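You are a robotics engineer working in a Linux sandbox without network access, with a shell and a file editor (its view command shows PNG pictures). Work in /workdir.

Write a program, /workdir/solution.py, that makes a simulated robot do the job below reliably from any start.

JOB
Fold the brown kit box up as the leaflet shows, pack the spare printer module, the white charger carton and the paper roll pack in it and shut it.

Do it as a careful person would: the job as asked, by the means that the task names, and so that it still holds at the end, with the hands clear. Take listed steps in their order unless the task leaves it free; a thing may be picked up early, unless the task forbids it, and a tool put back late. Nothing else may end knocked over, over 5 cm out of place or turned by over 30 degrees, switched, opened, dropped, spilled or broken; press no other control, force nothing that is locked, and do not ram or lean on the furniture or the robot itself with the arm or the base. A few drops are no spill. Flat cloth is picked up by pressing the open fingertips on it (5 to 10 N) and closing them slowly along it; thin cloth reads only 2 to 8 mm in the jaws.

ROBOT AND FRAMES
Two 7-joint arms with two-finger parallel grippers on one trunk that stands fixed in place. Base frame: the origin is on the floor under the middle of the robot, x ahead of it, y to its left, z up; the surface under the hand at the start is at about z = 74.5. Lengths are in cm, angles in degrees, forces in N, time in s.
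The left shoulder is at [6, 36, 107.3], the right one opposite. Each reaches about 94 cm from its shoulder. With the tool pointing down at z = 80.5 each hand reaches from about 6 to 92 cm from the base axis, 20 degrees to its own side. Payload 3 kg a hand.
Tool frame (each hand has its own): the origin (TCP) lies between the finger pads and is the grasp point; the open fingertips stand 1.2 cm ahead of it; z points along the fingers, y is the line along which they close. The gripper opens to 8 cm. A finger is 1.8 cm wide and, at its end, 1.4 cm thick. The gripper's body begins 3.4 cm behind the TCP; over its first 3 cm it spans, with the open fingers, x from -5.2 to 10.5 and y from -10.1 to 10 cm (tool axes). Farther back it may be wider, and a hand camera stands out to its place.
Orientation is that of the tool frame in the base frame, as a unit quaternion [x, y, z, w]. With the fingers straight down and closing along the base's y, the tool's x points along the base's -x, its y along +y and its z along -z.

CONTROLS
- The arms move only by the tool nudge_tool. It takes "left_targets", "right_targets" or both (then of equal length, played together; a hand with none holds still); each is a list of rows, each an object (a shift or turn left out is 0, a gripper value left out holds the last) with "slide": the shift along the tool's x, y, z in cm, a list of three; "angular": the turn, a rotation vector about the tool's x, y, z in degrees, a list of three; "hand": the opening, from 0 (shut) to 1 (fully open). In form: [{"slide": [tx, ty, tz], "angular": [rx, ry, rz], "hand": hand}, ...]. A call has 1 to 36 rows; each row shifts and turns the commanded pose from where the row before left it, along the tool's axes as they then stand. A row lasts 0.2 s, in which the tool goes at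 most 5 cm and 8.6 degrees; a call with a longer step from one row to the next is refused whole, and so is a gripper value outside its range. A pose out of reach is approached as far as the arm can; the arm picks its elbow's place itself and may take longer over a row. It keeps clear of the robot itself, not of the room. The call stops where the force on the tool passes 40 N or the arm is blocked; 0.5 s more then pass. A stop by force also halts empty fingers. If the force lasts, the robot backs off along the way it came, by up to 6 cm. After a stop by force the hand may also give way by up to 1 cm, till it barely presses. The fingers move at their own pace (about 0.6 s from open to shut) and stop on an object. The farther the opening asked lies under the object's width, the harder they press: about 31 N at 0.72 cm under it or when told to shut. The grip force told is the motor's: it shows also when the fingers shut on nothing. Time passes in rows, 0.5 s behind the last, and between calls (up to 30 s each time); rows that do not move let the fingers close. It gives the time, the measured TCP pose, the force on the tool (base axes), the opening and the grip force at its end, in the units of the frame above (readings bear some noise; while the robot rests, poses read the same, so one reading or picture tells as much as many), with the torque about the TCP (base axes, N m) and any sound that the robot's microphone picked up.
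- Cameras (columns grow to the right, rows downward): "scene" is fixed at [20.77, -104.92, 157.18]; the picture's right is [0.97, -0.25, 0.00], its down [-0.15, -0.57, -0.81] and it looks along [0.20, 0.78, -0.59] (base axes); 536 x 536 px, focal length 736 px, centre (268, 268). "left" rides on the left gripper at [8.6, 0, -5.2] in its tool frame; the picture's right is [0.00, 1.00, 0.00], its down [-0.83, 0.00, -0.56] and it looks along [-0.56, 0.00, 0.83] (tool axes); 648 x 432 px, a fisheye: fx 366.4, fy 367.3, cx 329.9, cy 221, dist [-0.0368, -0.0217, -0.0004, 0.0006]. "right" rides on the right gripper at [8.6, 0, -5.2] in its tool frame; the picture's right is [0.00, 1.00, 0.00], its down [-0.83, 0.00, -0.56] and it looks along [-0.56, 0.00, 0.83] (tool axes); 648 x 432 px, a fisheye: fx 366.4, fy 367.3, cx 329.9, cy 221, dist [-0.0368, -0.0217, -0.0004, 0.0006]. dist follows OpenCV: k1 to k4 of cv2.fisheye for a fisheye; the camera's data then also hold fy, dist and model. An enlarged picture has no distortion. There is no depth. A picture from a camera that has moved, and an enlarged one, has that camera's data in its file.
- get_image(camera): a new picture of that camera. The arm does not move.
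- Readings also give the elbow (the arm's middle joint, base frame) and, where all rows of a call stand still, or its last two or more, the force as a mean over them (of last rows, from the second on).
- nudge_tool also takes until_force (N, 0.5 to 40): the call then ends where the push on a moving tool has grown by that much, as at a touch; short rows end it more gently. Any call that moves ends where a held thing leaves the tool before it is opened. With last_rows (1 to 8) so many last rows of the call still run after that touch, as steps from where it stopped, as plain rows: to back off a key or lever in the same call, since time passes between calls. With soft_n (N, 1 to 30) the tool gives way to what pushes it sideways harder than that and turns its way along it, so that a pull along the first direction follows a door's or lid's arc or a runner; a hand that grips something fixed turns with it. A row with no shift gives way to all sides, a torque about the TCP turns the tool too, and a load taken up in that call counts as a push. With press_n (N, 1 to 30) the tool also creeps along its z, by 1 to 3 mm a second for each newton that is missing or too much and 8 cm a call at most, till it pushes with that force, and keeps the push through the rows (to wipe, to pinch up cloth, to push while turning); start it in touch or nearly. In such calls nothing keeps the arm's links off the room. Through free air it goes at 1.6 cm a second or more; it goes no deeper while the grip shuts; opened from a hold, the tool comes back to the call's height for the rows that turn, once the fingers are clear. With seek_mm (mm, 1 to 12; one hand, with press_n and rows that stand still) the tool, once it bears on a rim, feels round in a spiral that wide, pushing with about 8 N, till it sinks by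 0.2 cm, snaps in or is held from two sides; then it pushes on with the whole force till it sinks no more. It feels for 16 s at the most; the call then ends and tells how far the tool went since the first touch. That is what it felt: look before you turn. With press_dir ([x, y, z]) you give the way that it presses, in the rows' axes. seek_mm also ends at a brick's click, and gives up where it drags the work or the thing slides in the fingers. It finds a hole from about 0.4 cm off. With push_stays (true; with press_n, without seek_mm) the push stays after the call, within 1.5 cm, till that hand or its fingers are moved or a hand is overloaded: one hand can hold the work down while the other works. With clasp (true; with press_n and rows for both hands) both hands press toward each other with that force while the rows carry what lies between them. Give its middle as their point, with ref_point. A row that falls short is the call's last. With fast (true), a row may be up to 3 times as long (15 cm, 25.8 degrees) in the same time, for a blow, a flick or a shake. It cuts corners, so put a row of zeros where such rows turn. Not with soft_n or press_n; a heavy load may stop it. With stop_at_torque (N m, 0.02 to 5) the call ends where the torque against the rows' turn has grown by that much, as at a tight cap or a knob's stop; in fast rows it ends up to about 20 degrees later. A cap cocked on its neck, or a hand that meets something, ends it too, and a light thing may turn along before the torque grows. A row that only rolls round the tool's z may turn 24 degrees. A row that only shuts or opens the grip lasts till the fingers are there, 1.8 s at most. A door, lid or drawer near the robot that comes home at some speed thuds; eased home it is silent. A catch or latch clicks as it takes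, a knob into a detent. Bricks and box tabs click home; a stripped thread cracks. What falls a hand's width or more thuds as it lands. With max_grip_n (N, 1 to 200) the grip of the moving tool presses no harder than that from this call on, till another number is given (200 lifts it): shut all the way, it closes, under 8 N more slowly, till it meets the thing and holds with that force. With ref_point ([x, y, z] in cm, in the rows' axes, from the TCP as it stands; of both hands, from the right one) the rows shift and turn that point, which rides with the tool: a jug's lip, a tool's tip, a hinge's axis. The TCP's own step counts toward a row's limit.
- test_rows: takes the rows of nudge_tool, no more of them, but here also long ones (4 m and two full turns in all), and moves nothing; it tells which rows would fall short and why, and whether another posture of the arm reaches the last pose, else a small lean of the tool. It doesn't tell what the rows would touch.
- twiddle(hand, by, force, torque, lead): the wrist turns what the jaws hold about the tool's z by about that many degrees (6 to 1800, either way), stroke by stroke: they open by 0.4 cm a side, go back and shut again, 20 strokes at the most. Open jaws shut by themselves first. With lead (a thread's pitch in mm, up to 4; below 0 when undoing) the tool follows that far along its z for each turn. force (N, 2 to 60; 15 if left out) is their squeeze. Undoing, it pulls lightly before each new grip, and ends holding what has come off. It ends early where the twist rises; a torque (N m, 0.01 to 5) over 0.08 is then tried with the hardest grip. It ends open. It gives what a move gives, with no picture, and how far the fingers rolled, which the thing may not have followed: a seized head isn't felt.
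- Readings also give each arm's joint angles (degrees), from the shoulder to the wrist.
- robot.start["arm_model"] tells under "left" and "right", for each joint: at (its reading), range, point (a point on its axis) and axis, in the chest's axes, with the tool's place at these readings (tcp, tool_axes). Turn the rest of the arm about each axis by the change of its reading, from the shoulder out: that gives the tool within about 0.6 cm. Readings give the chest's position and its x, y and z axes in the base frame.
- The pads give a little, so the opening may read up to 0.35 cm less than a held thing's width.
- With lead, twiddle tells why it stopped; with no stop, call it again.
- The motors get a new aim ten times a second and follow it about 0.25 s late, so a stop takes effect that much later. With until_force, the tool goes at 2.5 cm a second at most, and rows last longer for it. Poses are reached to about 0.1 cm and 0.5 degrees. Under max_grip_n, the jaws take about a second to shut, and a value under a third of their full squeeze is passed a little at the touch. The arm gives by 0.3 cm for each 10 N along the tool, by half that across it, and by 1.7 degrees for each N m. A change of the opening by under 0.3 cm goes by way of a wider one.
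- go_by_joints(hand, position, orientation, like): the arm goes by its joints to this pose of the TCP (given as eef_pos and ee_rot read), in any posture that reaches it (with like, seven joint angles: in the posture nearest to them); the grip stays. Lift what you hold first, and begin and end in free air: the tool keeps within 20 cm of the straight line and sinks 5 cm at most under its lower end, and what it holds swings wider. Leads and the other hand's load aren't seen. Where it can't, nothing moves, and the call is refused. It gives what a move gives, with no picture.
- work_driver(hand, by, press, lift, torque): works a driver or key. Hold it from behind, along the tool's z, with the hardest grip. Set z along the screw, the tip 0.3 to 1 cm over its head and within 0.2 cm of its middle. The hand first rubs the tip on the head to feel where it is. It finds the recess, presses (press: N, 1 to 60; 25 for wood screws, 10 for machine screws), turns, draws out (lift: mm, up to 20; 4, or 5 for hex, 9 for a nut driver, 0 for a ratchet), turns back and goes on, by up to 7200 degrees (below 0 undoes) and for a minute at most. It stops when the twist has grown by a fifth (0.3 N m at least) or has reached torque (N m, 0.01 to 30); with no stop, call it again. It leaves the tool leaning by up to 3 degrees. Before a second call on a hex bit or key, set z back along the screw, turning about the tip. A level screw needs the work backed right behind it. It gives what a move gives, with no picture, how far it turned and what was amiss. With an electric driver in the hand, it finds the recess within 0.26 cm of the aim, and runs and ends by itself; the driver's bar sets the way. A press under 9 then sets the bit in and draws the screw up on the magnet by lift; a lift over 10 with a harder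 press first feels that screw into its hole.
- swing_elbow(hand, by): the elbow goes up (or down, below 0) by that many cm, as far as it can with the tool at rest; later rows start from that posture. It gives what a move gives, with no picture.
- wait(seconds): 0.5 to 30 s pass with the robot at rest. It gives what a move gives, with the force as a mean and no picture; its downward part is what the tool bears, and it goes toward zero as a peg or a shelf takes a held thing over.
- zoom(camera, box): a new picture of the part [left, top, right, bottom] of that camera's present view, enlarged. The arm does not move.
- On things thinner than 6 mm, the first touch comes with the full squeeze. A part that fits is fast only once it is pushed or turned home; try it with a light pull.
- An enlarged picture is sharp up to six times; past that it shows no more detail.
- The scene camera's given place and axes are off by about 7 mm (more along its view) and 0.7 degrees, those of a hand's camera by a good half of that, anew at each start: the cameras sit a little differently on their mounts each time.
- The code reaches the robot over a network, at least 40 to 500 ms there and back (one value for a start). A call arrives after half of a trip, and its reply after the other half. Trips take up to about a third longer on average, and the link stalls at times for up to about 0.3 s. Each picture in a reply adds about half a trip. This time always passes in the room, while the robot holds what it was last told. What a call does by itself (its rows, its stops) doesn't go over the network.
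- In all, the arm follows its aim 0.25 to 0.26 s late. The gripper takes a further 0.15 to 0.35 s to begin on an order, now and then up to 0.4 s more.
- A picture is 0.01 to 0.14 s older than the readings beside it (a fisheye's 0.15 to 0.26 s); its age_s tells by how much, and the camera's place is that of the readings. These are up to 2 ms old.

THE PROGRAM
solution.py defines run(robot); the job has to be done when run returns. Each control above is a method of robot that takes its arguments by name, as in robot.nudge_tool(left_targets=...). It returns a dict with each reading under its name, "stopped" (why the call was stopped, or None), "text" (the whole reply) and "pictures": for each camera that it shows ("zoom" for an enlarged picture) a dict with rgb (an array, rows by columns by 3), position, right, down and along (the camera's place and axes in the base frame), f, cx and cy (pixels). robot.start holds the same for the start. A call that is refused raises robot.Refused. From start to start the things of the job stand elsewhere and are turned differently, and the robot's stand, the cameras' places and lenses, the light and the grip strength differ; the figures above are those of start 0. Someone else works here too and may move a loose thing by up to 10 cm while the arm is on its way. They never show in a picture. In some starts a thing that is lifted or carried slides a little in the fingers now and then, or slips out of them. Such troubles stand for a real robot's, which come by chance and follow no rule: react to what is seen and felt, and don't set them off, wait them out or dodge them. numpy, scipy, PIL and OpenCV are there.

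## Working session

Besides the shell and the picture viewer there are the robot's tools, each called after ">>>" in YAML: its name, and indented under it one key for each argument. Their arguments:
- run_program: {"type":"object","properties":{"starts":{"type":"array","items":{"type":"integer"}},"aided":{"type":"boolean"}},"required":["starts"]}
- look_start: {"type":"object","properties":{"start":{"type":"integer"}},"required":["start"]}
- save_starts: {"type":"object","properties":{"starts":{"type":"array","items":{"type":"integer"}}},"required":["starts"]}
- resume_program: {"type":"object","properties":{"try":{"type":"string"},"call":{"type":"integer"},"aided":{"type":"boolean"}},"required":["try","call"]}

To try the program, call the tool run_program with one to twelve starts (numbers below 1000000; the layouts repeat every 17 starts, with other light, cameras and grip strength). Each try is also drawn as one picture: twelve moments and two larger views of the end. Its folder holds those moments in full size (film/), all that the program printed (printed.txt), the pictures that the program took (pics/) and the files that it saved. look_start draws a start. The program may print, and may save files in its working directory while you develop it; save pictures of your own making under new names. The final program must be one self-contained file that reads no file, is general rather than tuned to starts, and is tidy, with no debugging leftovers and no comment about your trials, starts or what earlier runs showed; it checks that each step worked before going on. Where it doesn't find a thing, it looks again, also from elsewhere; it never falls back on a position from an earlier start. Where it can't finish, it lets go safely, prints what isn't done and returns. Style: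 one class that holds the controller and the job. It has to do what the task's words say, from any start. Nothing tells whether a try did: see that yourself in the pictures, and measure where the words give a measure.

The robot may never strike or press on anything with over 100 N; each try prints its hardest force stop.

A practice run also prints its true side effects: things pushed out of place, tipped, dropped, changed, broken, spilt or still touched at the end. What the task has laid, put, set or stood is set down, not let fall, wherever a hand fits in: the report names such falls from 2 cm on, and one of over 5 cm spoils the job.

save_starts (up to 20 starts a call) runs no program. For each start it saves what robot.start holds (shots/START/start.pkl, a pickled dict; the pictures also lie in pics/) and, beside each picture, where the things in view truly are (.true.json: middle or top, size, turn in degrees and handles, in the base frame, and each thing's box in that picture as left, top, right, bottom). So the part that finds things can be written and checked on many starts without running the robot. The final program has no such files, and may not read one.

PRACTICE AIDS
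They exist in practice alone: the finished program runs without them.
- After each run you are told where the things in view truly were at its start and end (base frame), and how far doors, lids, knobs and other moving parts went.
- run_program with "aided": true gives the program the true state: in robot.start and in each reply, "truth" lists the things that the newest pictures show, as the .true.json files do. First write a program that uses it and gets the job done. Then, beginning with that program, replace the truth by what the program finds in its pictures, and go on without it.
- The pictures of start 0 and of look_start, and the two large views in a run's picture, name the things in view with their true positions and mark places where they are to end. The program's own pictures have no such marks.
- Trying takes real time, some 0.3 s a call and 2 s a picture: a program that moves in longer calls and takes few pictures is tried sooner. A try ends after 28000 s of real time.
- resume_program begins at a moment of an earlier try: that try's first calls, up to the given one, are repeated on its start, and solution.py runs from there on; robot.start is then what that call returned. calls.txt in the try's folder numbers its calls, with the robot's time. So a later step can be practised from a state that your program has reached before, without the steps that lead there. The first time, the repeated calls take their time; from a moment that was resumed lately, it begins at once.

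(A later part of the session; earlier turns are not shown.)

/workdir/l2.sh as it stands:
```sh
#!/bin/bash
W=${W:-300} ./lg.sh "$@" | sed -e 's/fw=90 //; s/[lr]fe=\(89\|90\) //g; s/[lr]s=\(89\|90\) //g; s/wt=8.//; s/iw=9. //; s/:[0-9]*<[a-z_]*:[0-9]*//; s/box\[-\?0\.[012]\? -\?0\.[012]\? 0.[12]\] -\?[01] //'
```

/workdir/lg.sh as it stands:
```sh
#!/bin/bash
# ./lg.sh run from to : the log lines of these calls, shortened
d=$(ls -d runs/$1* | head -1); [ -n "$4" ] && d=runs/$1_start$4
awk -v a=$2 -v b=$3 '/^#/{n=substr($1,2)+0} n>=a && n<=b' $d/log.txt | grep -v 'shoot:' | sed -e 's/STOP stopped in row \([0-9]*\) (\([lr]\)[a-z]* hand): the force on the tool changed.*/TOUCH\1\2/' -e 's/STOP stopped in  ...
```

```bash
cd /workdir; grep -B2 'shift printer' runs/068_start6/log.txt | cut -c1-100 | head -3; ls runs/068_start6/pics | tail -32 | grep png | tr '\n' ' '; grep -h HELD runs/068_start[4567]/log.txt | grep -o '^#[0-9]*\|HELD.*' | paste - - | sed 's/  */ /g' | awk '{k=$0; sub(/^#[0-9]*/,"",k); if (k!=p) printf "%s; ", $0; p=k}' | cut -c1-2500
```

```text
#66 124 pick:742<clear_the_way:801 l[22.87 11.31  5.46] F[ 0.3 -0.  -0.1] o7.17 box[-0.   0.1  0.1] 
#67 0 shoot:348<shift_of:732 
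   shift printer module [  4.05  -1.99 -22.08] true [array([-0.12,  0.19])]
063_left.png 077_left.png 079_left.png 082_left.png 085_left.png 090_right.png 092_left.png 095_left.png 097_left.png 101_left.png 106_right.png 108_left.png 110_left.png 113_left.png 116_left.png 121_right.png #270	HELD[ 0. -0. 1.3]t0; #271	HELD[0. 0. 1.3]t0; #273	HELD[0. 0.1 1.3]t0; #274	HELD[0. 0. 1.3]t0; #285	HELD[ 0.8 -0. 1.2]t0; #287	HELD[0.9 0. 1.2]t0; #289	HELD[0.8 0. 1.2]t0; #300	HELD[ 0.1 -0. 1. ]t0; #301	HELD[0.1 0. 1. ]t0; #302	HELD[0. 0.1 1. ]t1; #303	HELD[ 0.1 -0.1 1. ]t0; #304	HELD[0.1 0. 1. ]t0; #20	HELD[-0.1 0. 1.2]t0; #22	HELD[-0.1 -0. 1.2]t0; #271	HELD[-0. -0.1 1.2]t0; #272	HELD[-0.1 -0. 1.2]t0; #273	HELD[-0.1 0. 1.2]t0; #274	HELD[-0.1 -0. 1.2]t1; #275	HELD[-0. -0. 1.3]t0; #286	HELD[0.6 0. 1.3]t0; #287	HELD[0.5 0. 1.3]t0; #288	HELD[ 0.5 -0. 1.2]t0; #289	HELD[ 0.6 -0.1 1.3]t0; #290	HELD[0.6 0. 1.3]t0; #301	HELD[-0.1 -0. 0.8]t0; #302	HELD[-0. -0. 0.7]t0; #303	HELD[-0.1 -0. 0.7]t0; #304	HELD[-0.1 0. 0.7]t0; #305	HELD[-0.1 0. 0.8]t0; #22	HELD[ 0.4 -0. 0.8]t0; #23	HELD[0.3 0. 0.8]t0; #24	HELD[ 0.3 -0. 0.8]t0; #25	HELD[0.3 0. 0.7]t0; #26	HELD[0.3 0.1 0.8]t0; #52	HELD[ 0.1 -0. 1.2]t0; #53	HELD[0.1 0. 1.2]t0; #54	HELD[0.1 0.1 1.2]t0; #55	HELD[ 0.1 -0. 1.2]t0; #56	HELD[ 0.2 -0. 1.2]t0; #20	HELD[0.1 0. 0.8]t0; #22	HELD[ 0.1 -0. 0.8]t0; #23	HELD[0.2 0. 0.8]t1; #24	HELD[0.1 0. 0.8]t1; #35	HELD[ 0.3 -0.1 1. ]t0; #36	HELD[ 0.3 -0. 1. ]t0; #37	HELD[0.3 0. 1. ]t0; #38	HELD[ 0.3 -0.1 1. ]t0; #39	HELD[0.3 0. 1. ]t0; #284	HELD[0.3 0.1 1.4]t0; #285	HELD[0.3 0. 1.4]t0; #286	HELD[0.3 0.1 1.5]t1; #287	HELD[ 0.3 -0. 1.4]t1; #288	HELD[0.3 0. 1.4]t0; #299	HELD[0.8 0. 0.9]t0; #300	HELD[0.9 0. 0.9]t0; #301	HELD[ 0.8 -0. 0.9]t0; #302	HELD[ 0.8 -0. 1. ]t0; #303	HELD[0.8 0.1 0.9]t0; #314	HELD[0. 0. 0.9]t0; #315	HELD[0.1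 0. 0.9]t0; #316	HELD[ 0.1 -0. 0.8]t0; #317	HELD[0.1 0. 0.9]t0; #318	HELD[ 0. -0. 0.9]t0; 
```

```bash
cd /workdir; ls runs/068_start6/pics | head -8; head -c 600 runs/068_start6/pics/085_left.json; echo; sed -n 1,16p t_see.py | cut -c1-220; W=90 ./l2.sh 068 336 344 7; grep -h 'locate' runs/06[3-8]*/log.txt | awk '{for(i=1;i<=NF;i++) if($i=="share") print $2,$(i+1)}' | sort | uniq -c | tr '\n' ';'
```

```text
000_left.json
000_left.png
000_right.json
000_right.png
000_scene.json
000_scene.png
002_right.json
002_right.png
{"position": [59.57, -4.28, 85.32], "right": [0.2607, 0.9654, -0.0063], "down": [0.8001, -0.2123, 0.561], "along": [0.5403, -0.1513, -0.8277], "f": 366.4, "cx": 329.9, "cy": 221.0, "fy": 367.3, "dist": [-0.0368, -0.0217, -0.0004, 0.0006], "model": "fisheye", "age_s": 0.218}
import glob,json,re,time,sys
src=open('src/a_head.py').read()+'class K:\n'+open('src/c_see.py').read()
exec(src)
np.set_printoptions(suppress=True,precision=2,linewidth=200)
def load(f):
    p=json.load(open(f[:-4]+'.json')); p={k:(np.array(v) if isinstance(v,list) else v) for k,v in p.items()}; p['rgb']=cv2.imread(f)[...,::-1]; return p
def new():
    k=K(); k.mounts={h:np.zeros(6) for h in HANDS}; k.folds={n:0. for n in PANELS if n!='floor'}; k.place=np.array([45,-15,0.])
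    k.rim_spots={n:k.spots_along(np.array(p[3],float)) for n,p in PANELS.items()}; return k
PAL=np.array([(0,0,0),(60,110,40),(90,140,190),(255,255,255),(0,255,0),(255,80,0),(0,255,255),(0,0,255),(90,90,90)],np.uint8)
def truth(n):
    T={}
    for f in glob.glob(f'shots/{n%17}/pics/*.true.json'):
        for t in json.load(open(f))['things']: T[t['name']]=t
    return T
NAMES={MODULE:'spare printer module',CARTON:'white charger carton',ROLLS:'paper roll pack'}
#336 824 raise_back_wall r[4.61 -6.62 9.89] F[-1.8 -2. 1.5] o6.0 box[0. 0.1
#337 826 raise_back_wall r[3.16 -6.09 10.02] F[-0.7 -2.1 1.5] o5.99 box[-0.
#338 828 unpin l[-3.85 7.97 7.27] F[0.5 0.2 0.5] o1.58 b
#339 829 shut l[-4. 14.93 10.5] F[-0.6 -0.9 0.] o1.58 
#340 831 push_lid r[3.25 -5.19 9.01] F[-1.8 -0.6 3.4] o5.99 box[0. 0.1 0.1]
#341 835 shut l[-6.11 11.2 25.91] F[-0.1 0.1 0.3] o4.02 box[0. 0.1 0.1] 
 locate True [50.12 -1.91 -4.25] share 1.00 fw=91 bw=90 l=54 f=51 ns=90 nw=95 nbe=79 nfe=8
#343 837 push_lid r[3.16 -5.13 8.94] F[-1. -1.8 2.8] o5.98 box[-0.1 0.2 0.1
#344 839 shut l[-2.1 6.03 16.88] F[0.5 -0.5 -0.7] o4.02 box[-0.1 0.2 0.1
      1 False 0.00;      1 False 0.21;      1 False 0.22;      1 False 0.27;      2 False 0.45;      1 False 0.47;      2 False 0.62;      1 True 0.62;      1 True 0.68;      1 True 0.70;      1 True 0.80;      1 True 0.85;      3 True 0.86;      1 True 0.87;      4 True 0.92;      3 True 0.93;      5 True 0.94;      2 True 0.95;      1 True 0.96;      6 True 0.97;     10 True 0.98;     41 True 0.99;    136 True 1.00;
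```

View /workdir/runs/068_start6/pics/085_left.png

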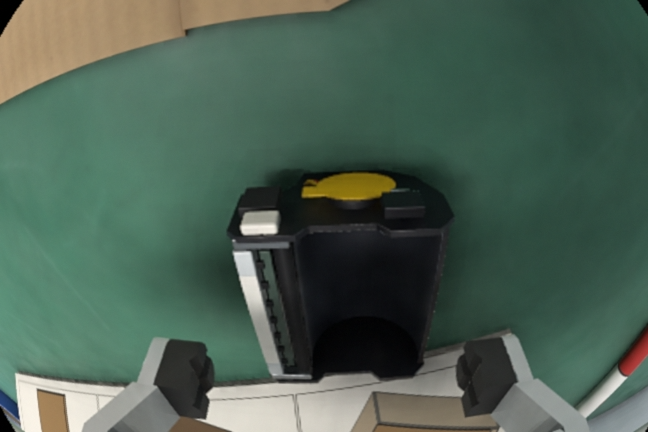

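```bash
cd /workdir && ls && wc -l src/* && cat mk.sh && cat src/a_head.py src/b_ctl.py
```

```text
base.py
e1.py
exp.sh
exp_ears.py
exp_sides.py
kin.py
l2.sh
last.sh
lg.sh
main.py
maps.py
mk.sh
ortho.py
pics
rep.sh
runs
shots
solution.py
src
src_063
src_066
start0
steps.py
steps_ok_055.py
t_col.py
t_lay.py
t_see.py
  174 src/a_head.py
  166 src/b_ctl.py
  267 src/c_see.py
  699 src/d_job.py
   80 src/dev.py
 1386 total
#!/bin/bash
# ./mk.sh final | ./mk.sh [run call] ; env STOP, V
cd /workdir; cat src/a_head.py src/b_ctl.py src/c_see.py src/d_job.py > solution.py
if [ "$1" != final ]; then
  if [ -n "$1" ]; then S=$(base64 -w0 runs/$1/state_$2.pkl); else S=""; fi
  echo "STATE='$S'; OFFSET=${2:-0}; STOP='$STOP'; VERBOSE=${V:-0}" >> solution.py; cat src/dev.py >> solution.py
fi
python3 -c "import ast;ast.parse(open('solution.py').read())"
"""Folds the kit box as its leaflet shows, packs three things in it and shuts it.

Lengths are in cm, angles in degrees, forces in N. The box frame has its origin on the table under
the middle of the box's floor; Y points to the front wall and X to the far side, away from the robot.
"""
from types import SimpleNamespace

import cv2
import numpy as np
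from scipy.ndimage import map_coordinates
from scipy.optimize import least_squares, minimize
from scipy.spatial.transform import Rotation

X, Y, UP = np.eye(3)
DOWN = -UP
TABLE = 74.5
HANDS = ('left', 'right')

# The robot, with points of the hand in its tool frame.
SHOULDER = {'left': np.array([6., 36.]), 'right': np.array([6., -36.])}
LEAST_HEADING = {'left': -45., 'right': 70.}  # where each wrist's range of camera headings begins
TIP = np.array([0, 0, 1.2])
BACK_CORNER = np.array([-.9, 0, 1.2])  # the fingertips' edge away from the camera
CAMERA_CORNER = np.array([.9, 0, 1.2])
CAMERA = np.array([8.6, 0, -5.2])
CAMERA_AXES = np.array([[0, 1, 0], [-.8272, 0, -.562], [-.562, 0, .8272]]).T
HAND_OUTLINE = np.array([(x, y, -3.4) for x in (-3, 3) for y in (-10.1, 10.1)] + [(10.5, -2, -3.4), (10.5, 2, -3.4)]
                        + [(x, y, -18) for x in (-6, 6) for y in (-6, 6)])
WIDEST = 8.

# The blank, lying flat: each panel's parent, a point of its crease, its outward direction, its outline.
CARD = .28
PANELS = {
    'floor': (None, None, None, [(-9.65, -7.88), (9.65, -7.88), (9.65, 7.88), (-9.65, 7.88)]),
    'front wall': ('floor', (0, 7.88), Y, [(-9.75, 7.88), (9.75, 7.88), (9.75, 13), (-9.75, 13)]),
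    'wall top': ('front wall', (0, 13), Y, [(-9.35, 13), (9.35, 13), (9.35, 13.7), (-9.35, 13.7)]),
    'inner wall': ('wall top', (0, 13.7), Y, [(-9.35, 13.7), (9.35, 13.7), (9.1, 18.65), (-9.1, 18.65)]),
    'back wall': ('floor', (0, -7.88), -Y, [(-9.65, -7.88), (9.65, -7.88), (9.65, -13.05), (-9.65, -13.05)]),
    'lid': ('back wall', (0, -13.05), -Y, [(-9.2, -13.05), (9.2, -13.05), (9.2, -27.85), (-9.2, -27.85)]),
    'flap': ('lid', (0, -27.85), -Y, [(-8.7, -27.85), (8.7, -27.85), (7.5, -32.15), (-7.5, -32.15)]),
}
SIDES = {'near': -1, 'far': 1}
ENDS = {'back': -1, 'front': 1}
for _side, _x in SIDES.items():
    PANELS[f'{_side} side'] = ('floor', (9.66 * _x, 0), X * _x, np.multiply(
        [(9.66, -7.7), (14.7, -7.7), (14.7, 7.7), (9.66, 7.7)], (_x, 1)))
    PANELS[f'{_side} wing'] = ('lid', (9.2 * _x, 0), X * _x, np.multiply(
        [(9.2, -13.7), (10, -13.9), (10.9, -14.5), (11.8, -15.5), (12.7, -16.9), (13.45, -18.4),
         (13.45, -25.6), (9.2, -27.25)], (_x, 1)))
    PANELS[f'{_side} tab'] = ('inner wall', (0, 18.65), Y, np.multiply(
        [(3.6, 18.65), (7, 18.65), (6.8, 18.95), (3.8, 18.95)], (_x, 1)))
    for _end, _y in ENDS.items():
        PANELS[f'{_side} {_end} ear'] = (f'{_side} side', (0, 7.55 * _y), Y * _y, np.multiply(
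            [(9.95, 7.55), (14.55, 7.55), (14.55, 11.6), (13.55, 13.55), (9.95, 13.55)], (_x, _y)))

# What is packed: size (the jaws close across its second figure), place in the box,
# how far off its middle it is gripped, and how far the fingertips reach down its sides.
MODULE, CARTON, ROLLS = 'printer module', 'charger carton', 'paper roll pack'
THINGS = {
    MODULE: SimpleNamespace(size=(7.1, 5.6, 3.2), place=(-4.7, 1.25), off=0., depth=1.6),
    CARTON: SimpleNamespace(size=(7., 4.5, 2.8), place=(0., -4.3), off=.6, depth=1.5),
    ROLLS: SimpleNamespace(size=(6., 5.7, 3.), place=(5.1, 1.2), off=0., depth=1.9),
}

# The places (x, y, heading) at which both arms can work on the box without meeting each other,
# with the points of the box frame that card or hands reach there on the leaflet's side.
STATIONS = {
    'near side': ((42, -10, -5), [(15.5, 13.5, 0), (15.5, -13.5, 0), (14.5, -25.6, 0)]),
    'far side': ((42, -16, -8), [(26.2, -3.5, 2.6), (26.2, -7.5, 2.6), (15.5, 13.5, 0), (14.5, -25.6, 0)]),
    'far front ear': ((42, -16, -8), [(24.2, 18, 4), (21.4, 20.8, 4), (24.8, 7.1, 5.3), (14.5, -25.6, 0)]),
    'walls': ((42, -16, -8), [(10.5, 19, 0), (14, -13.5, 0), (14.5, -25.6, 0)]),
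    'far back ear': ((42, -16, -8), [(25.4, -9, 7.2), (25.4, -15, 7.2), (14.5, -25.6, 0)]),
    'far wing': ((43, -8, -5), [(21.2, -19, 0), (21.2, -25, 0), (11, 8, 0)]),
    'lid': ((50, -2, -5), [(11.5, 8, 0), (12.5, -8, 0), (12.5, -36, 0)]),
}
LEAFLET_SLOPE = .65  # how far its face leans back for each cm of height

# Pictures are redrawn as maps of the table's plane, with a colour class for each cell.
CELL = .125
UNSEEN, MAT, BROWN, PALE, GREEN, BLUE, YELLOW, RED, DARK = range(9)


def unit(vector):
    return np.asarray(vector, float) / np.linalg.norm(vector)


def cos_sin(angle):
    return np.cos(np.radians(angle)), np.sin(np.radians(angle))


def level(heading):
    """The level unit vector with this heading."""
    return np.array([*cos_sin(heading), 0.])


def upright(angle):
    """The unit vector of the YZ plane that is raised from Y by this angle."""
    return np.array([0., *cos_sin(angle)])


def turn(axis, angle):
    return Rotation.from_rotvec(unit(axis) * angle, degrees=True).as_matrix()


def pointing_down(camera, toward=X, lean=0.):
    """Tool axes with the fingers down and the camera on the given side, the hand leant toward a side."""
    return turn(np.cross(UP, toward), lean) @ np.column_stack([camera, np.cross(DOWN, camera), DOWN])


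def rows_along(start, way, step, swing):
    """Rows of nudge_tool along a list of (position, axes[, opening]), each with the pose it leads to."""
    (position, axes), rows = start, []
    for goal, goal_axes, *opening in way:
        spin = Rotation.from_matrix(axes.T @ goal_axes).as_rotvec(degrees=True)
        count = max(1, int(np.ceil(max(np.linalg.norm(goal - position) / step, np.linalg.norm(spin) / swing))))
        shift = (goal - position) / count
        for _ in range(count):
            row = {'slide': (axes.T @ shift).tolist(), 'angular': (spin / count).tolist()}
            if opening:
                row['hand'] = float(np.clip(opening[0] / WIDEST, 0, 1))
            position = position + shift
            axes = axes @ Rotation.from_rotvec(spin / count, degrees=True).as_matrix()
            rows.append((row, position, axes))
    return rows


def project(picture, rays):
    """Pixels of a fisheye picture for rays given in the camera's axes."""
    radius = np.maximum(np.hypot(rays[..., 0], rays[..., 1]), 1e-9)
    angle = np.arctan2(radius, rays[..., 2])
    scale = angle * np.polyval([*picture['dist'][::-1], 1], angle ** 2) / radius
    return np.stack([picture['cx'] - .5 + picture['f'] * rays[..., 0] * scale,
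                     picture['cy'] - .5 + picture['fy'] * rays[..., 1] * scale], -1).astype(np.float32)


def shadow(points, eye):
    """Where points seem to lie on the table as seen from the eye."""
    return eye[:2] + (points[..., :2] - eye[:2]) * (eye[2] - TABLE) / (eye[2] - points[..., 2:])


def placed(points, place):
    """Base coordinates of points of a body that stands on the table at (x, y, heading)."""
    return np.asarray(points, float) @ turn(UP, place[2]).T + [place[0], place[1], TABLE]


def folded(folds):
    """Each panel's rotation and shift from its flat position, for the given crease angles.

    The roll-over goes with the front wall, which only stands upright once it is locked.
    """
    frames = {}
    folds = {**folds, 'wall top': np.interp(folds['front wall'], (10, 50, 80), (0, 40, 81)),
             'inner wall': np.interp(folds['front wall'], (50, 80), (0, 99))}
    for name, (parent, crease, outward, _) in PANELS.items():
        if parent is None:
            frames[name] = np.eye(3), np.zeros(3)
            continue
        axes, shift = frames[parent]
        hinge, bend = np.array([*crease, CARD / 2]), turn(np.cross(outward, UP), folds[name])
        frames[name] = axes @ bend, shift + axes @ (hinge - bend @ hinge)
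    return frames


def prism(outline, height):
    return np.array([[(*corner, z) for corner in outline] for z in (0, height)], float)


def disc_mean(mask, radius):
    """The share of set cells within this radius of each cell."""
    size = 2 * int(radius / CELL) + 1
    disc = cv2.getStructuringElement(cv2.MORPH_ELLIPSE, (size, size)).astype(np.float32)
    return cv2.filter2D(mask.astype(np.float32), -1, disc / disc.sum())


class KitBoxPacker:
    """The controller and the job. A step that goes wrong raises RuntimeError or returns False."""

    def __init__(self, robot):
        self.robot, self.reply = robot, robot.start
        self.aim = {hand: self.pose(hand) for hand in HANDS}  # the commanded poses
        self.mounts = {hand: np.zeros(6) for hand in HANDS}  # each camera's shift and turn on its mount
        self.rim_spots = {name: self.spots_along(np.array(panel[3], float)) for name, panel in PANELS.items()}
        self.place = np.array([45., -15., 0.])  # the box's x, y and heading; found in the survey
        self.folds = {name: 0. for name in PANELS if name != 'floor'}
        self.things = {}  # where each thing was seen last
        self.leaflet = None
        self.stations = {}
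        self.holding = False  # whether the left hand pinches a wall
        self.pinning = dict.fromkeys(HANDS, False)  # whether a hand holds the card down
        self.clicks = 0

    # ------------------------------------------------------------------ moving

    @property
    def axes(self):
        return turn(UP, self.place[2])

    def pose(self, hand):
        return (np.array(self.reply[f'{hand}_eef_pos'], float),
                Rotation.from_quat(self.reply[f'{hand}_ee_rot']).as_matrix())

    def force(self, hand):
        return np.array(self.reply.get(f'{hand}_mean force', self.reply[f'{hand}_force']), float)

    def put(self, axes, point, where):
        """The tool pose with these axes that has a point of the tool at a place, all in the box frame."""
        return placed(np.asarray(where, float) - axes @ point, self.place), self.axes @ axes

    def where(self, hand, point=(0, 0, 0), measured=False):
        """Where a point of the tool is, in the box frame."""
        position, axes = self.pose(hand) if measured else self.aim[hand]
        return self.axes.T @ (position + axes @ point - placed((0, 0, 0), self.place))

    def move(self, step=4., swing=8., rest=0, exact=True, **orders):
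        """Leads one or both hands along their ways; tells whether a touch ended the move."""
        rows = {hand: rows_along(self.aim[hand], orders.pop(hand), step, swing) for hand in HANDS if hand in orders}
        count = max(map(len, rows.values())) + rest
        for way in rows.values():
            way += [({}, *way[-1][1:])] * (count - len(way))
        for first in range(0, count, 36):
            parts = {hand: way[first:first + 36] for hand, way in rows.items()}
            self.reply = self.robot.nudge_tool(
                **{f'{hand}_targets': [row for row, _, _ in part] for hand, part in parts.items()}, **orders)
            stopped = self.reply['stopped']
            self.clicks += sum(line.count('click') for line in self.reply['text'].split('\n') if 'heard' in line)
            missed = [self.follow(hand, part, orders) for hand, part in parts.items()]
            if stopped and 'until_force' not in orders:
                raise RuntimeError(stopped)
            if exact and any(missed):
                raise RuntimeError('a pose was out of reach')
            if stopped:
                return True
        return False

    def follow(self, hand, rows, orders):
        """Keeps track of a hand's commanded pose after a call; tells whether it fell short."""
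        position, axes = self.pose(hand)
        short, stopped = f'{hand} hand out of reach' in self.reply['text'], self.reply['stopped']
        if short or stopped and 'until_force' not in orders:
            self.aim[hand] = position, axes
        elif stopped:
            passed = rows_along(self.aim[hand], [row[1:] for row in rows], .02, 8.)
            self.aim[hand] = min(passed, key=lambda row: np.linalg.norm(row[1] - position))[1:]
        else:
            self.aim[hand] = rows[-1][1:]
        if 'press_n' in orders:
            aim, aim_axes = self.aim[hand]
            push = aim_axes @ orders['press_dir']
            self.aim[hand] = aim + push * ((position - aim) @ push + .025 * orders['press_n']), aim_axes
        return short and np.linalg.norm(position - rows[-1][1]) > .6

    def go(self, hand, *way, **orders):
        return self.move(**{hand: list(way)}, **orders)

    def shift(self, hand, by, **orders):
        """Shifts a hand by a vector of the box frame."""
        position, axes = self.aim[hand]
        return self.go(hand, (position + self.axes @ by, axes), **orders)

    def stay(self, hand, rows, **orders):
        self.go(hand, self.aim[hand], rest=rows - 1, **orders)

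    def grip(self, hand, opening, **orders):
        self.go(hand, (*self.aim[hand], opening), rest=5, **orders)
        return self.reply[f'{hand}_opening']

    def pressing(self, hand, direction, force):
        return dict(press_n=force, press_dir=(self.aim[hand][1].T @ self.axes @ direction).tolist())

    @staticmethod
    def wrist_way(hand, start, end):
        """Tool axes between two others, with the wrist turning the way that its range allows."""
        def split(axes):
            tilt = Rotation.align_vectors([axes[:, 2]], [DOWN])[0]
            camera = tilt.inv().apply(axes[:, 0])
            return np.array([*tilt.as_rotvec(),
                             (np.degrees(np.arctan2(camera[1], camera[0])) - LEAST_HEADING[hand]) % 360
                             + LEAST_HEADING[hand]])

        return [Rotation.from_rotvec(mix[:3]).as_matrix() @ pointing_down(level(mix[3]))
                for mix in np.linspace(split(start), split(end), 5)[1:]]

    def travel(self, height=14., exact=True, **goals):
        """Takes hands up to this height over the table, across and down to their goals."""
        ways = {}
        for hand, (goal, goal_axes, *opening) in goals.items():
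            position, axes = self.aim[hand]
            start, end = (np.array([*point[:2], max(point[2], TABLE + height)]) for point in (position, goal))
            across = zip(np.linspace(start, end, 5)[1:], self.wrist_way(hand, axes, goal_axes))
            ways[hand] = [(start, axes), *((*pose, *opening) for pose in across), (goal, goal_axes)]
        self.move(**ways, rest=1, exact=exact)
        self.aim.update({hand: self.pose(hand) for hand in goals})

    def fly(self, hand, goal, height=14.):
        """Travels to just over a pose, then settles into it with the drift of the flight taken out."""
        self.travel(height, **{hand: (goal[0] + .7 * UP, *goal[1:])})
        self.go(hand, goal, step=.5)

    def untwist(self):
        """Brings back the elbow of each arm that has wound itself up and whose hand is in free air."""
        for hand in HANDS:
            (position, axes), joints = self.aim[hand], self.reply[f'{hand}_joint angles']
            if position[2] > TABLE + 24 and joints[0] * joints[2] < -800:
                share = (joints[0] + joints[2]) / 2
                self.reply = self.robot.go_by_joints(
                    hand=hand, position=position.tolist(), orientation=Rotation.from_matrix(axes).as_quat().tolist(),
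                    like=[share, -15, share, joints[3], 0, *joints[5:]])
                self.aim[hand] = self.pose(hand)

    @staticmethod
    def standby(hand):
        return np.array([44., 30. if hand == 'left' else -48., TABLE + 26]), pointing_down(-X)

    def pin(self, hand, spot, axes, opening, force):
        """Holds the card down with the fingertips at a spot of the box frame."""
        lowest = CAMERA_CORNER if axes[2, 0] < 0 else BACK_CORNER
        self.fly(hand, (*self.put(axes, lowest, (*spot, 1.2)), opening))
        self.touch_down(hand, force)

    def touch_down(self, hand, force):
        if not self.shift(hand, 3 * DOWN, step=.4, until_force=3):
            raise RuntimeError('there was nothing to press on')
        self.pinning[hand] = True
        self.stay(hand, 6, push_stays=True, **self.pressing(hand, DOWN, force))

    def unpin(self, hand):
        """Takes the load off a pressing hand. A stop by force as the card comes free does no harm."""
        self.pinning[hand] = False
        self.shift(hand, .9 * UP, step=.3, until_force=40)
        self.aim[hand] = self.pose(hand)

    def let_go(self):
        """Lets go of the box and takes both hands up and away."""
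        if self.holding:
            self.release()
        for hand in HANDS:
            if self.aim[hand][0][2] < TABLE + 12:
                self.unpin(hand)
        self.travel(20., exact=False, **{hand: self.standby(hand) for hand in HANDS})
```

```bash
cd /workdir && cat src/c_see.py
```

```text
    # ------------------------------------------------------------------ seeing

    def shoot(self, hand, centre, half=40, height=0.):
        """Takes a picture with a hand's camera and redraws it as a map of the table around the centre.

        With a height, the map is of the plane that far over the table, which then stands in for it.
        """
        picture = self.robot.get_image(camera=hand)['pictures'][hand]
        opening = self.reply[f'{hand}_opening']
        shot = SimpleNamespace(hand=hand, corner=np.asarray(centre[:2], float) - half, picture=picture)
        shot.eye, shot.axes = self.camera(shot, self.mounts[hand])
        shot.eye[2] -= height
        classes, brownness = self.classify(picture['rgb'])
        for side in (-1, 1):
            finger = np.array([(x * width, side * (opening / 2 + y), z) for x in (-1, 1)
                               for width, thickness, z in ((.9, 1.4, 1.2), (1.3, 2.8, -3.4)) for y in (0, thickness)])
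            outline = cv2.convexHull(project(picture, (finger - CAMERA) @ CAMERA_AXES)).astype(np.int32)
            cv2.fillConvexPoly(classes, outline, UNSEEN)
            cv2.polylines(classes, [outline], True, UNSEEN, 44)
        steps = np.arange(0, 2 * half, CELL)
        cells = np.stack(np.broadcast_arrays(shot.corner[0] + steps, shot.corner[1] + steps[:, None], TABLE), -1)
        pixels = project(picture, (cells - shot.eye) @ shot.axes)
        shot.classes = cv2.remap(classes, pixels, None, cv2.INTER_NEAREST)
        shot.brownness = cv2.remap(brownness, pixels, None, cv2.INTER_LINEAR)
        shot.card = (shot.classes == BROWN).astype(np.float32) - (shot.classes == MAT)
        return shot

    @staticmethod
    def camera(shot, mount):
        """The camera's place and axes, with the shift and turn of its mount put right."""
        axes = np.column_stack([shot.picture[key] for key in ('right', 'down', 'along')])
        return (shot.picture['position'] + axes @ mount[:3],
                axes @ Rotation.from_rotvec(mount[3:], degrees=True).as_matrix())

    @staticmethod
    def classify(rgb):
        """Each pixel's colour class, and a measure that runs from -1 on the mat to 1 on card."""
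        red, green, blue = np.moveaxis(cv2.GaussianBlur(rgb.astype(np.float32), (0, 0), .8) + 6, -1, 0)
        tint = np.stack([(green - red) / (green + red), (green - blue) / (green + blue)], -1)
        bright = (red + green + blue) / 3
        on_mat = (tint[..., 0] > .08) & (tint[..., 1] > 0) & (bright > 35)
        on_card = (tint[..., 0] < -.03) & (tint[..., 1] > .07) & (tint[..., 1] < .25) & (bright > 50)
        mat = np.median(tint[on_mat], 0) if on_mat.sum() > 2000 else np.array([.2, .08])
        card = np.median(tint[on_card], 0) if on_card.sum() > 4000 else mat + [-.28, .05]
        grey = (mat + card) / 2 - [.06, .105]
        samples = [mat, card, grey, mat + [.16, .1], grey + [.3, -.25], grey + [-.08, .55], grey + [-.5, 0]]
        classes = np.argmin([np.sum((tint - sample) ** 2, -1) for sample in samples], 0).astype(np.uint8) + MAT
        lit = np.median(bright[on_mat]) if on_mat.any() else bright.mean()
        classes[(classes == PALE) & (bright < .62 * lit) | (bright < .22 * lit)] = DARK
        return classes, (1 - 2 * (tint[..., 0] - card[0]) / (mat[0] - card[0])).astype(np.float32)

    @staticmethod
    def fill(shot, bodies, shape=None, corner=None):
        """The cells of a map that convex bodies, given by their corners, cover."""
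        mask = np.zeros(shape or shot.classes.shape, np.uint8)
        for corners in bodies:
            cells = (shadow(corners.reshape(-1, 3), shot.eye) - (shot.corner if corner is None else corner)) / CELL
            cv2.fillConvexPoly(mask, cv2.convexHull(np.round(cells * 16).astype(np.int32)), 1, shift=4)
        return mask

    def silhouette(self, shot, place, folds):
        return self.fill(shot, [placed(prism(PANELS[name][3], CARD) @ axes.T + shift, place)
                                for name, (axes, shift) in folded(folds).items()])

    def rim(self, place, folds):
        """Points along all panels' edges, on both faces of the card, and the edges' directions."""
        points, directions = [], []
        for name, (axes, shift) in folded(folds).items():
            spots, along = self.rim_spots[name]
            points.append(spots @ axes.T + shift)
            directions.append(along @ axes.T)
        return placed(np.concatenate(points, 1), place), np.concatenate(directions) @ turn(UP, place[2]).T

    @staticmethod
    def spots_along(outline):
        spots, along = [], []
        for start, end in zip(outline, np.roll(outline, -1, 0)):
            length = np.linalg.norm(end - start)
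            for distance in np.arange(.45, length - .4, .5):
                spots.append(start + (end - start) * distance / length)
                along.append((*(end - start) / length, 0))
        return prism(spots, CARD), np.array(along)

    def match_edges(self, shot, place, folds, reach):
        """Pairs the model's outline with the places where card gives way to the mat."""
        def read(cells, where, order=0):
            return map_coordinates(cells, np.moveaxis((where - shot.corner) / CELL, -1, 0)[::-1], order=order)

        points, directions = self.rim(place, folds)
        seen = shadow(points, shot.eye)
        normals = (shadow(points[0] + .01 * directions, shot.eye) - seen[0])[:, ::-1] * [1, -1]
        lengths = np.linalg.norm(normals, axis=1, keepdims=True)
        normals /= np.maximum(lengths, 1e-9)
        covered, middle = self.silhouette(shot, place, folds), seen.mean(0)
        normals[read(covered, middle + .45 * normals) > 0] *= -1
        outer = np.where((np.sum((seen[1] - seen[0]) * normals, 1) > 0)[:, None], seen[1], seen[0])
        free = lengths[:, 0] > .003
        for distance in (.2, .5, .9):
            free &= read(covered, outer + distance * normals) == 0
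        for distance in (-.9, .9):
            free &= np.isin(read(shot.classes, outer + distance * normals), (MAT, BROWN))
        offsets = np.arange(-reach - .4, reach + .45, .1)
        lines = outer[:, None] + offsets[:, None] * normals[:, None]
        value, kind = read(shot.brownness, lines, 1), read(shot.classes, lines)
        crossing = (value[:, 4:-5] > 0) & (value[:, 5:-4] <= 0) & (kind[:, 1:-8] == BROWN) & (kind[:, 9:] == MAT)
        nearest = np.argmin(np.where(crossing, np.abs(offsets[4:-5]), np.inf), 1) + 4
        index = np.flatnonzero(free & crossing.any(1))
        inside, outside = value[index, nearest[index]], value[index, nearest[index] + 1]
        found = lines[index, nearest[index]] + (.1 * inside / (inside - outside))[:, None] * normals[index]
        rays = (np.column_stack([found, np.full(len(found), TABLE)]) - shot.eye) @ shot.axes
        return SimpleNamespace(index=index, normals=normals[index], rays=rays, wanted=int(free.sum()))

    def fit_box(self, shots, place, folds, hands=()):
        """Refines the box's place, its bent creases and the mounts of these hands' cameras from the outline.

        Returns them with the share of the outline that lies where the model has it.
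        """
        loose = [name for name, angle in folds.items() if angle]
        start = np.concatenate([place, [folds[name] for name in loose], *(self.mounts[hand] for hand in hands)])
        spread = np.concatenate([[50.] * 3, [6.] * len(loose), [.5] * 6 * len(hands)])

        def unpack(values):
            mounts = dict(zip(hands, values[3 + len(loose):].reshape(-1, 6)))
            return values[:3], {**folds, **dict(zip(loose, values[3:]))}, {**self.mounts, **mounts}

        def gaps(values):
            place, folds, mounts = unpack(values)
            points, result = self.rim(place, folds)[0], []
            for shot, match in zip(shots, matches):
                eye, axes = self.camera(shot, mounts[shot.hand])
                away = shadow(points[:, match.index], eye) - shadow(eye + match.rays @ axes.T, eye)
                result.append(np.sum(away * match.normals, -1).max(0))
            return np.concatenate(result)

        values = start
        for reach in (1.6, 1., .6, .3):
            matches = [self.match_edges(shot, *unpack(values)[:2], reach + .6 * bool(hands)) for shot in shots]
            if sum(len(match.index) for match in matches) < 30:
                return (*unpack(start), 0.)
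            values = least_squares(lambda v: np.concatenate([gaps(v), .12 * (v - start) / spread]), values,
                                   loss='cauchy', f_scale=reach / 3, x_scale=spread.clip(0, 6), max_nfev=6).x
        return (*unpack(values), np.sum(np.abs(gaps(values)) < .25) / sum(match.wanted for match in matches))

    def search_box(self, shot, headings):
        """The place, anywhere on the map, at which the box in its present shape covers the most card."""
        def coarse(cells):
            return cv2.resize(cells.astype(np.float32), None, fx=.25, fy=.25, interpolation=cv2.INTER_AREA)

        card, best = cv2.copyMakeBorder(coarse(shot.card), *[20] * 4, cv2.BORDER_CONSTANT, value=0), None
        middle = shot.corner + CELL * len(shot.card) / 2
        for heading in headings:
            mask = coarse(self.silhouette(shot, (*middle, heading), self.folds))
            left, top, width, height = cv2.boundingRect((mask > 0).astype(np.uint8))
            scores = cv2.matchTemplate(card, mask[top:top + height, left:left + width], cv2.TM_CCORR)
            _, score, _, spot = cv2.minMaxLoc(scores)
            if best is None or score > best[0]:
                best = score, np.array([*(middle + 4 * CELL * (np.subtract(spot, (left, top)) - 20)), heading])
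        return best[1]

    def locate(self, shot, *unsure):
        """Finds the box in a shot, with the angles of the unsure creases; tells whether it was found."""
        for search in (False, True):
            place = self.search_box(shot, self.place[2] + np.arange(-45, 46, 3)) if search else self.place
            place, folds, _, share = self.fit_box([shot], place, self.folds)
            for name in unsure:
                expected = self.folds[name]
                folds[name] = max(np.arange(-31. if 'ear' in name.split() else 1., 112, 4), key=lambda angle: (
                    np.sum(shot.card * self.silhouette(shot, place, {**folds, name: angle})) * CELL ** 2
                    - .03 * abs(angle - expected)))
            if unsure:
                place, folds, _, share = self.fit_box([shot], place, folds)
            if share > .7:
                self.place, self.folds = place, folds
                return True
        return False

    def find_thing(self, shot, name, near=None, within=14., floor=0.):
        """A thing's place (x, y, heading of its first side) in a shot, or None."""
        classes = shot.classes
        pale, neutral = classes == PALE, np.isin(classes, (PALE, DARK))
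        if name == MODULE:
            evidence = disc_mean(classes == DARK, 2.8) / .7
        elif name == CARTON:
            evidence = (.6 * disc_mean(pale | (classes == BLUE), 2.6) - 2 * disc_mean(classes == GREEN, 3.5)
                        + np.minimum(.4, 4 * disc_mean(classes == BLUE, 3.5)))
        else:
            evidence = np.minimum(disc_mean(classes == GREEN, 3.2) / .35, disc_mean(pale, 3.2) / .25).clip(0, 1.2)
        ring = (disc_mean(neutral, 8) * 64 - disc_mean(neutral, 6) * 36) / 28
        allowed = np.zeros_like(classes)
        if np.any(classes == MAT):
            mat = cv2.morphologyEx((classes == MAT).astype(np.uint8), cv2.MORPH_OPEN, np.ones((9, 9)))
            cv2.fillConvexPoly(allowed, cv2.convexHull(cv2.findNonZero(mat)), 1)
        if near is not None:
            seen = (shadow(np.array([*near[:2], TABLE + 2]), shot.eye) - shot.corner) / CELL
            allowed &= cv2.circle(np.zeros_like(classes), seen.astype(int).tolist(), int(within / CELL), 1, -1)
        _, score, _, spot = cv2.minMaxLoc((evidence - 1.5 * ring) * allowed)
        if score < .4:
            return None
        return self.fit_thing(shot, name, shot.corner + CELL * np.array(spot), floor)

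    def fit_thing(self, shot, name, spot, floor):
        length, width, height = THINGS[name].size
        if name == ROLLS:
            body = np.array([(x * ((length - height) / 2 + height / 2 * np.sin(t)), y * width / 2,
                              height / 2 * (1 + np.cos(t)))
                             for x in (-1, 1) for y in (-1, 1) for t in np.linspace(0, np.pi, 7)])
        else:
            body = prism([(x * length / 2, y * width / 2) for x in (-1, 1) for y in (-1, 1)], height)
        size, corner = int(18 / CELL), spot - 9
        centre = ((corner - shot.corner) / CELL + (size - 1) / 2).tolist()

        def patch(cells):
            return cv2.getRectSubPix(cells.astype(np.float32), (size, size), centre)

        own = {MODULE: (DARK, PALE, YELLOW), CARTON: (PALE, BLUE, DARK), ROLLS: (PALE, GREEN, DARK)}[name]
        signs = cv2.GaussianBlur(patch(np.isin(shot.classes, own) - np.abs(shot.card)), (0, 0), 1.5)

        def cover(place):
            return self.fill(shot, [placed(body + floor * UP, place)], signs.shape, corner)

        def misfit(place):
            return -np.sum(signs * cover(place))

        middle = spot + (shot.eye[:2] - spot) * (floor + height / 2) / (shot.eye[2] - TABLE)
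        starts = sorted(((*middle, heading) for heading in range(0, 180, 15)), key=misfit)[:4]
        place = min((minimize(misfit, start, method='Nelder-Mead', options=dict(
            initial_simplex=start + np.vstack([np.zeros(3), np.diag([.6, .6, 8])]), xatol=.03, fatol=2))
            for start in starts), key=lambda result: result.fun).x
        if name == ROLLS:
            band = np.argwhere(patch(shot.classes == GREEN) * cover(place) > .5)[:, ::-1]
            if len(band) > 20 and np.var(band @ level(place[2])[:2]) < np.var(band @ level(place[2] + 90)[:2]):
                place[2] += 90
        return place if -misfit(place) > .45 * cover(place).sum() else None

    @staticmethod
    def borders(shots, before, after):
        """The points at which, going away from the robot, one colour class gives way to another."""
        points = []
        for shot in shots:
            first, second = (np.isin(shot.classes, kinds) for kinds in (before, after))
            step = first[:, :-12] & first[:, 3:-9] & second[:, 8:-4] & second[:, 12:]
            points.append(shot.corner + CELL * (np.argwhere(step[::4])[:, ::-1] * [1, 4] + [6, 0]))
        return np.concatenate(points)

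    def find_leaflet(self, shots):
        """The ends of the leaflet's foot, the right one first, or None."""
        points = self.borders(shots, (MAT,), (PALE,))
        points = points[(points[:, 0] > 50) & (points[:, 0] < 90) & (points[:, 1] > -62)]
        best = points[:0]
        for heading in range(-40, 41):
            depth = points @ level(heading)[:2]
            counts, edges = np.histogram(depth, np.arange(0, 130, .5))
            middle = edges[np.argmax(np.convolve(counts, [1, 2, 1], 'same'))] + .25
            if np.sum(np.abs(depth - middle) < .75) > len(best):
                best = points[np.abs(depth - middle) < .75]
        if len(best) < 60:
            return None
        line, ends = np.polyfit(best[:, 1], best[:, 0], 1), np.percentile(best[:, 1], [1, 99])
        return np.column_stack([np.polyval(line, ends), ends])

    def find_table_edge(self, shots):
        """The x at which the table begins."""
        points = self.borders(shots, (PALE, DARK), (MAT,))
        points = points[(points[:, 0] < 48) & (points[:, 1] > -55)]
        counts, edges = np.histogram(points[:, 0], np.arange(0, 50, 1.5))
        return edges[np.argmax(counts)] + .75
```

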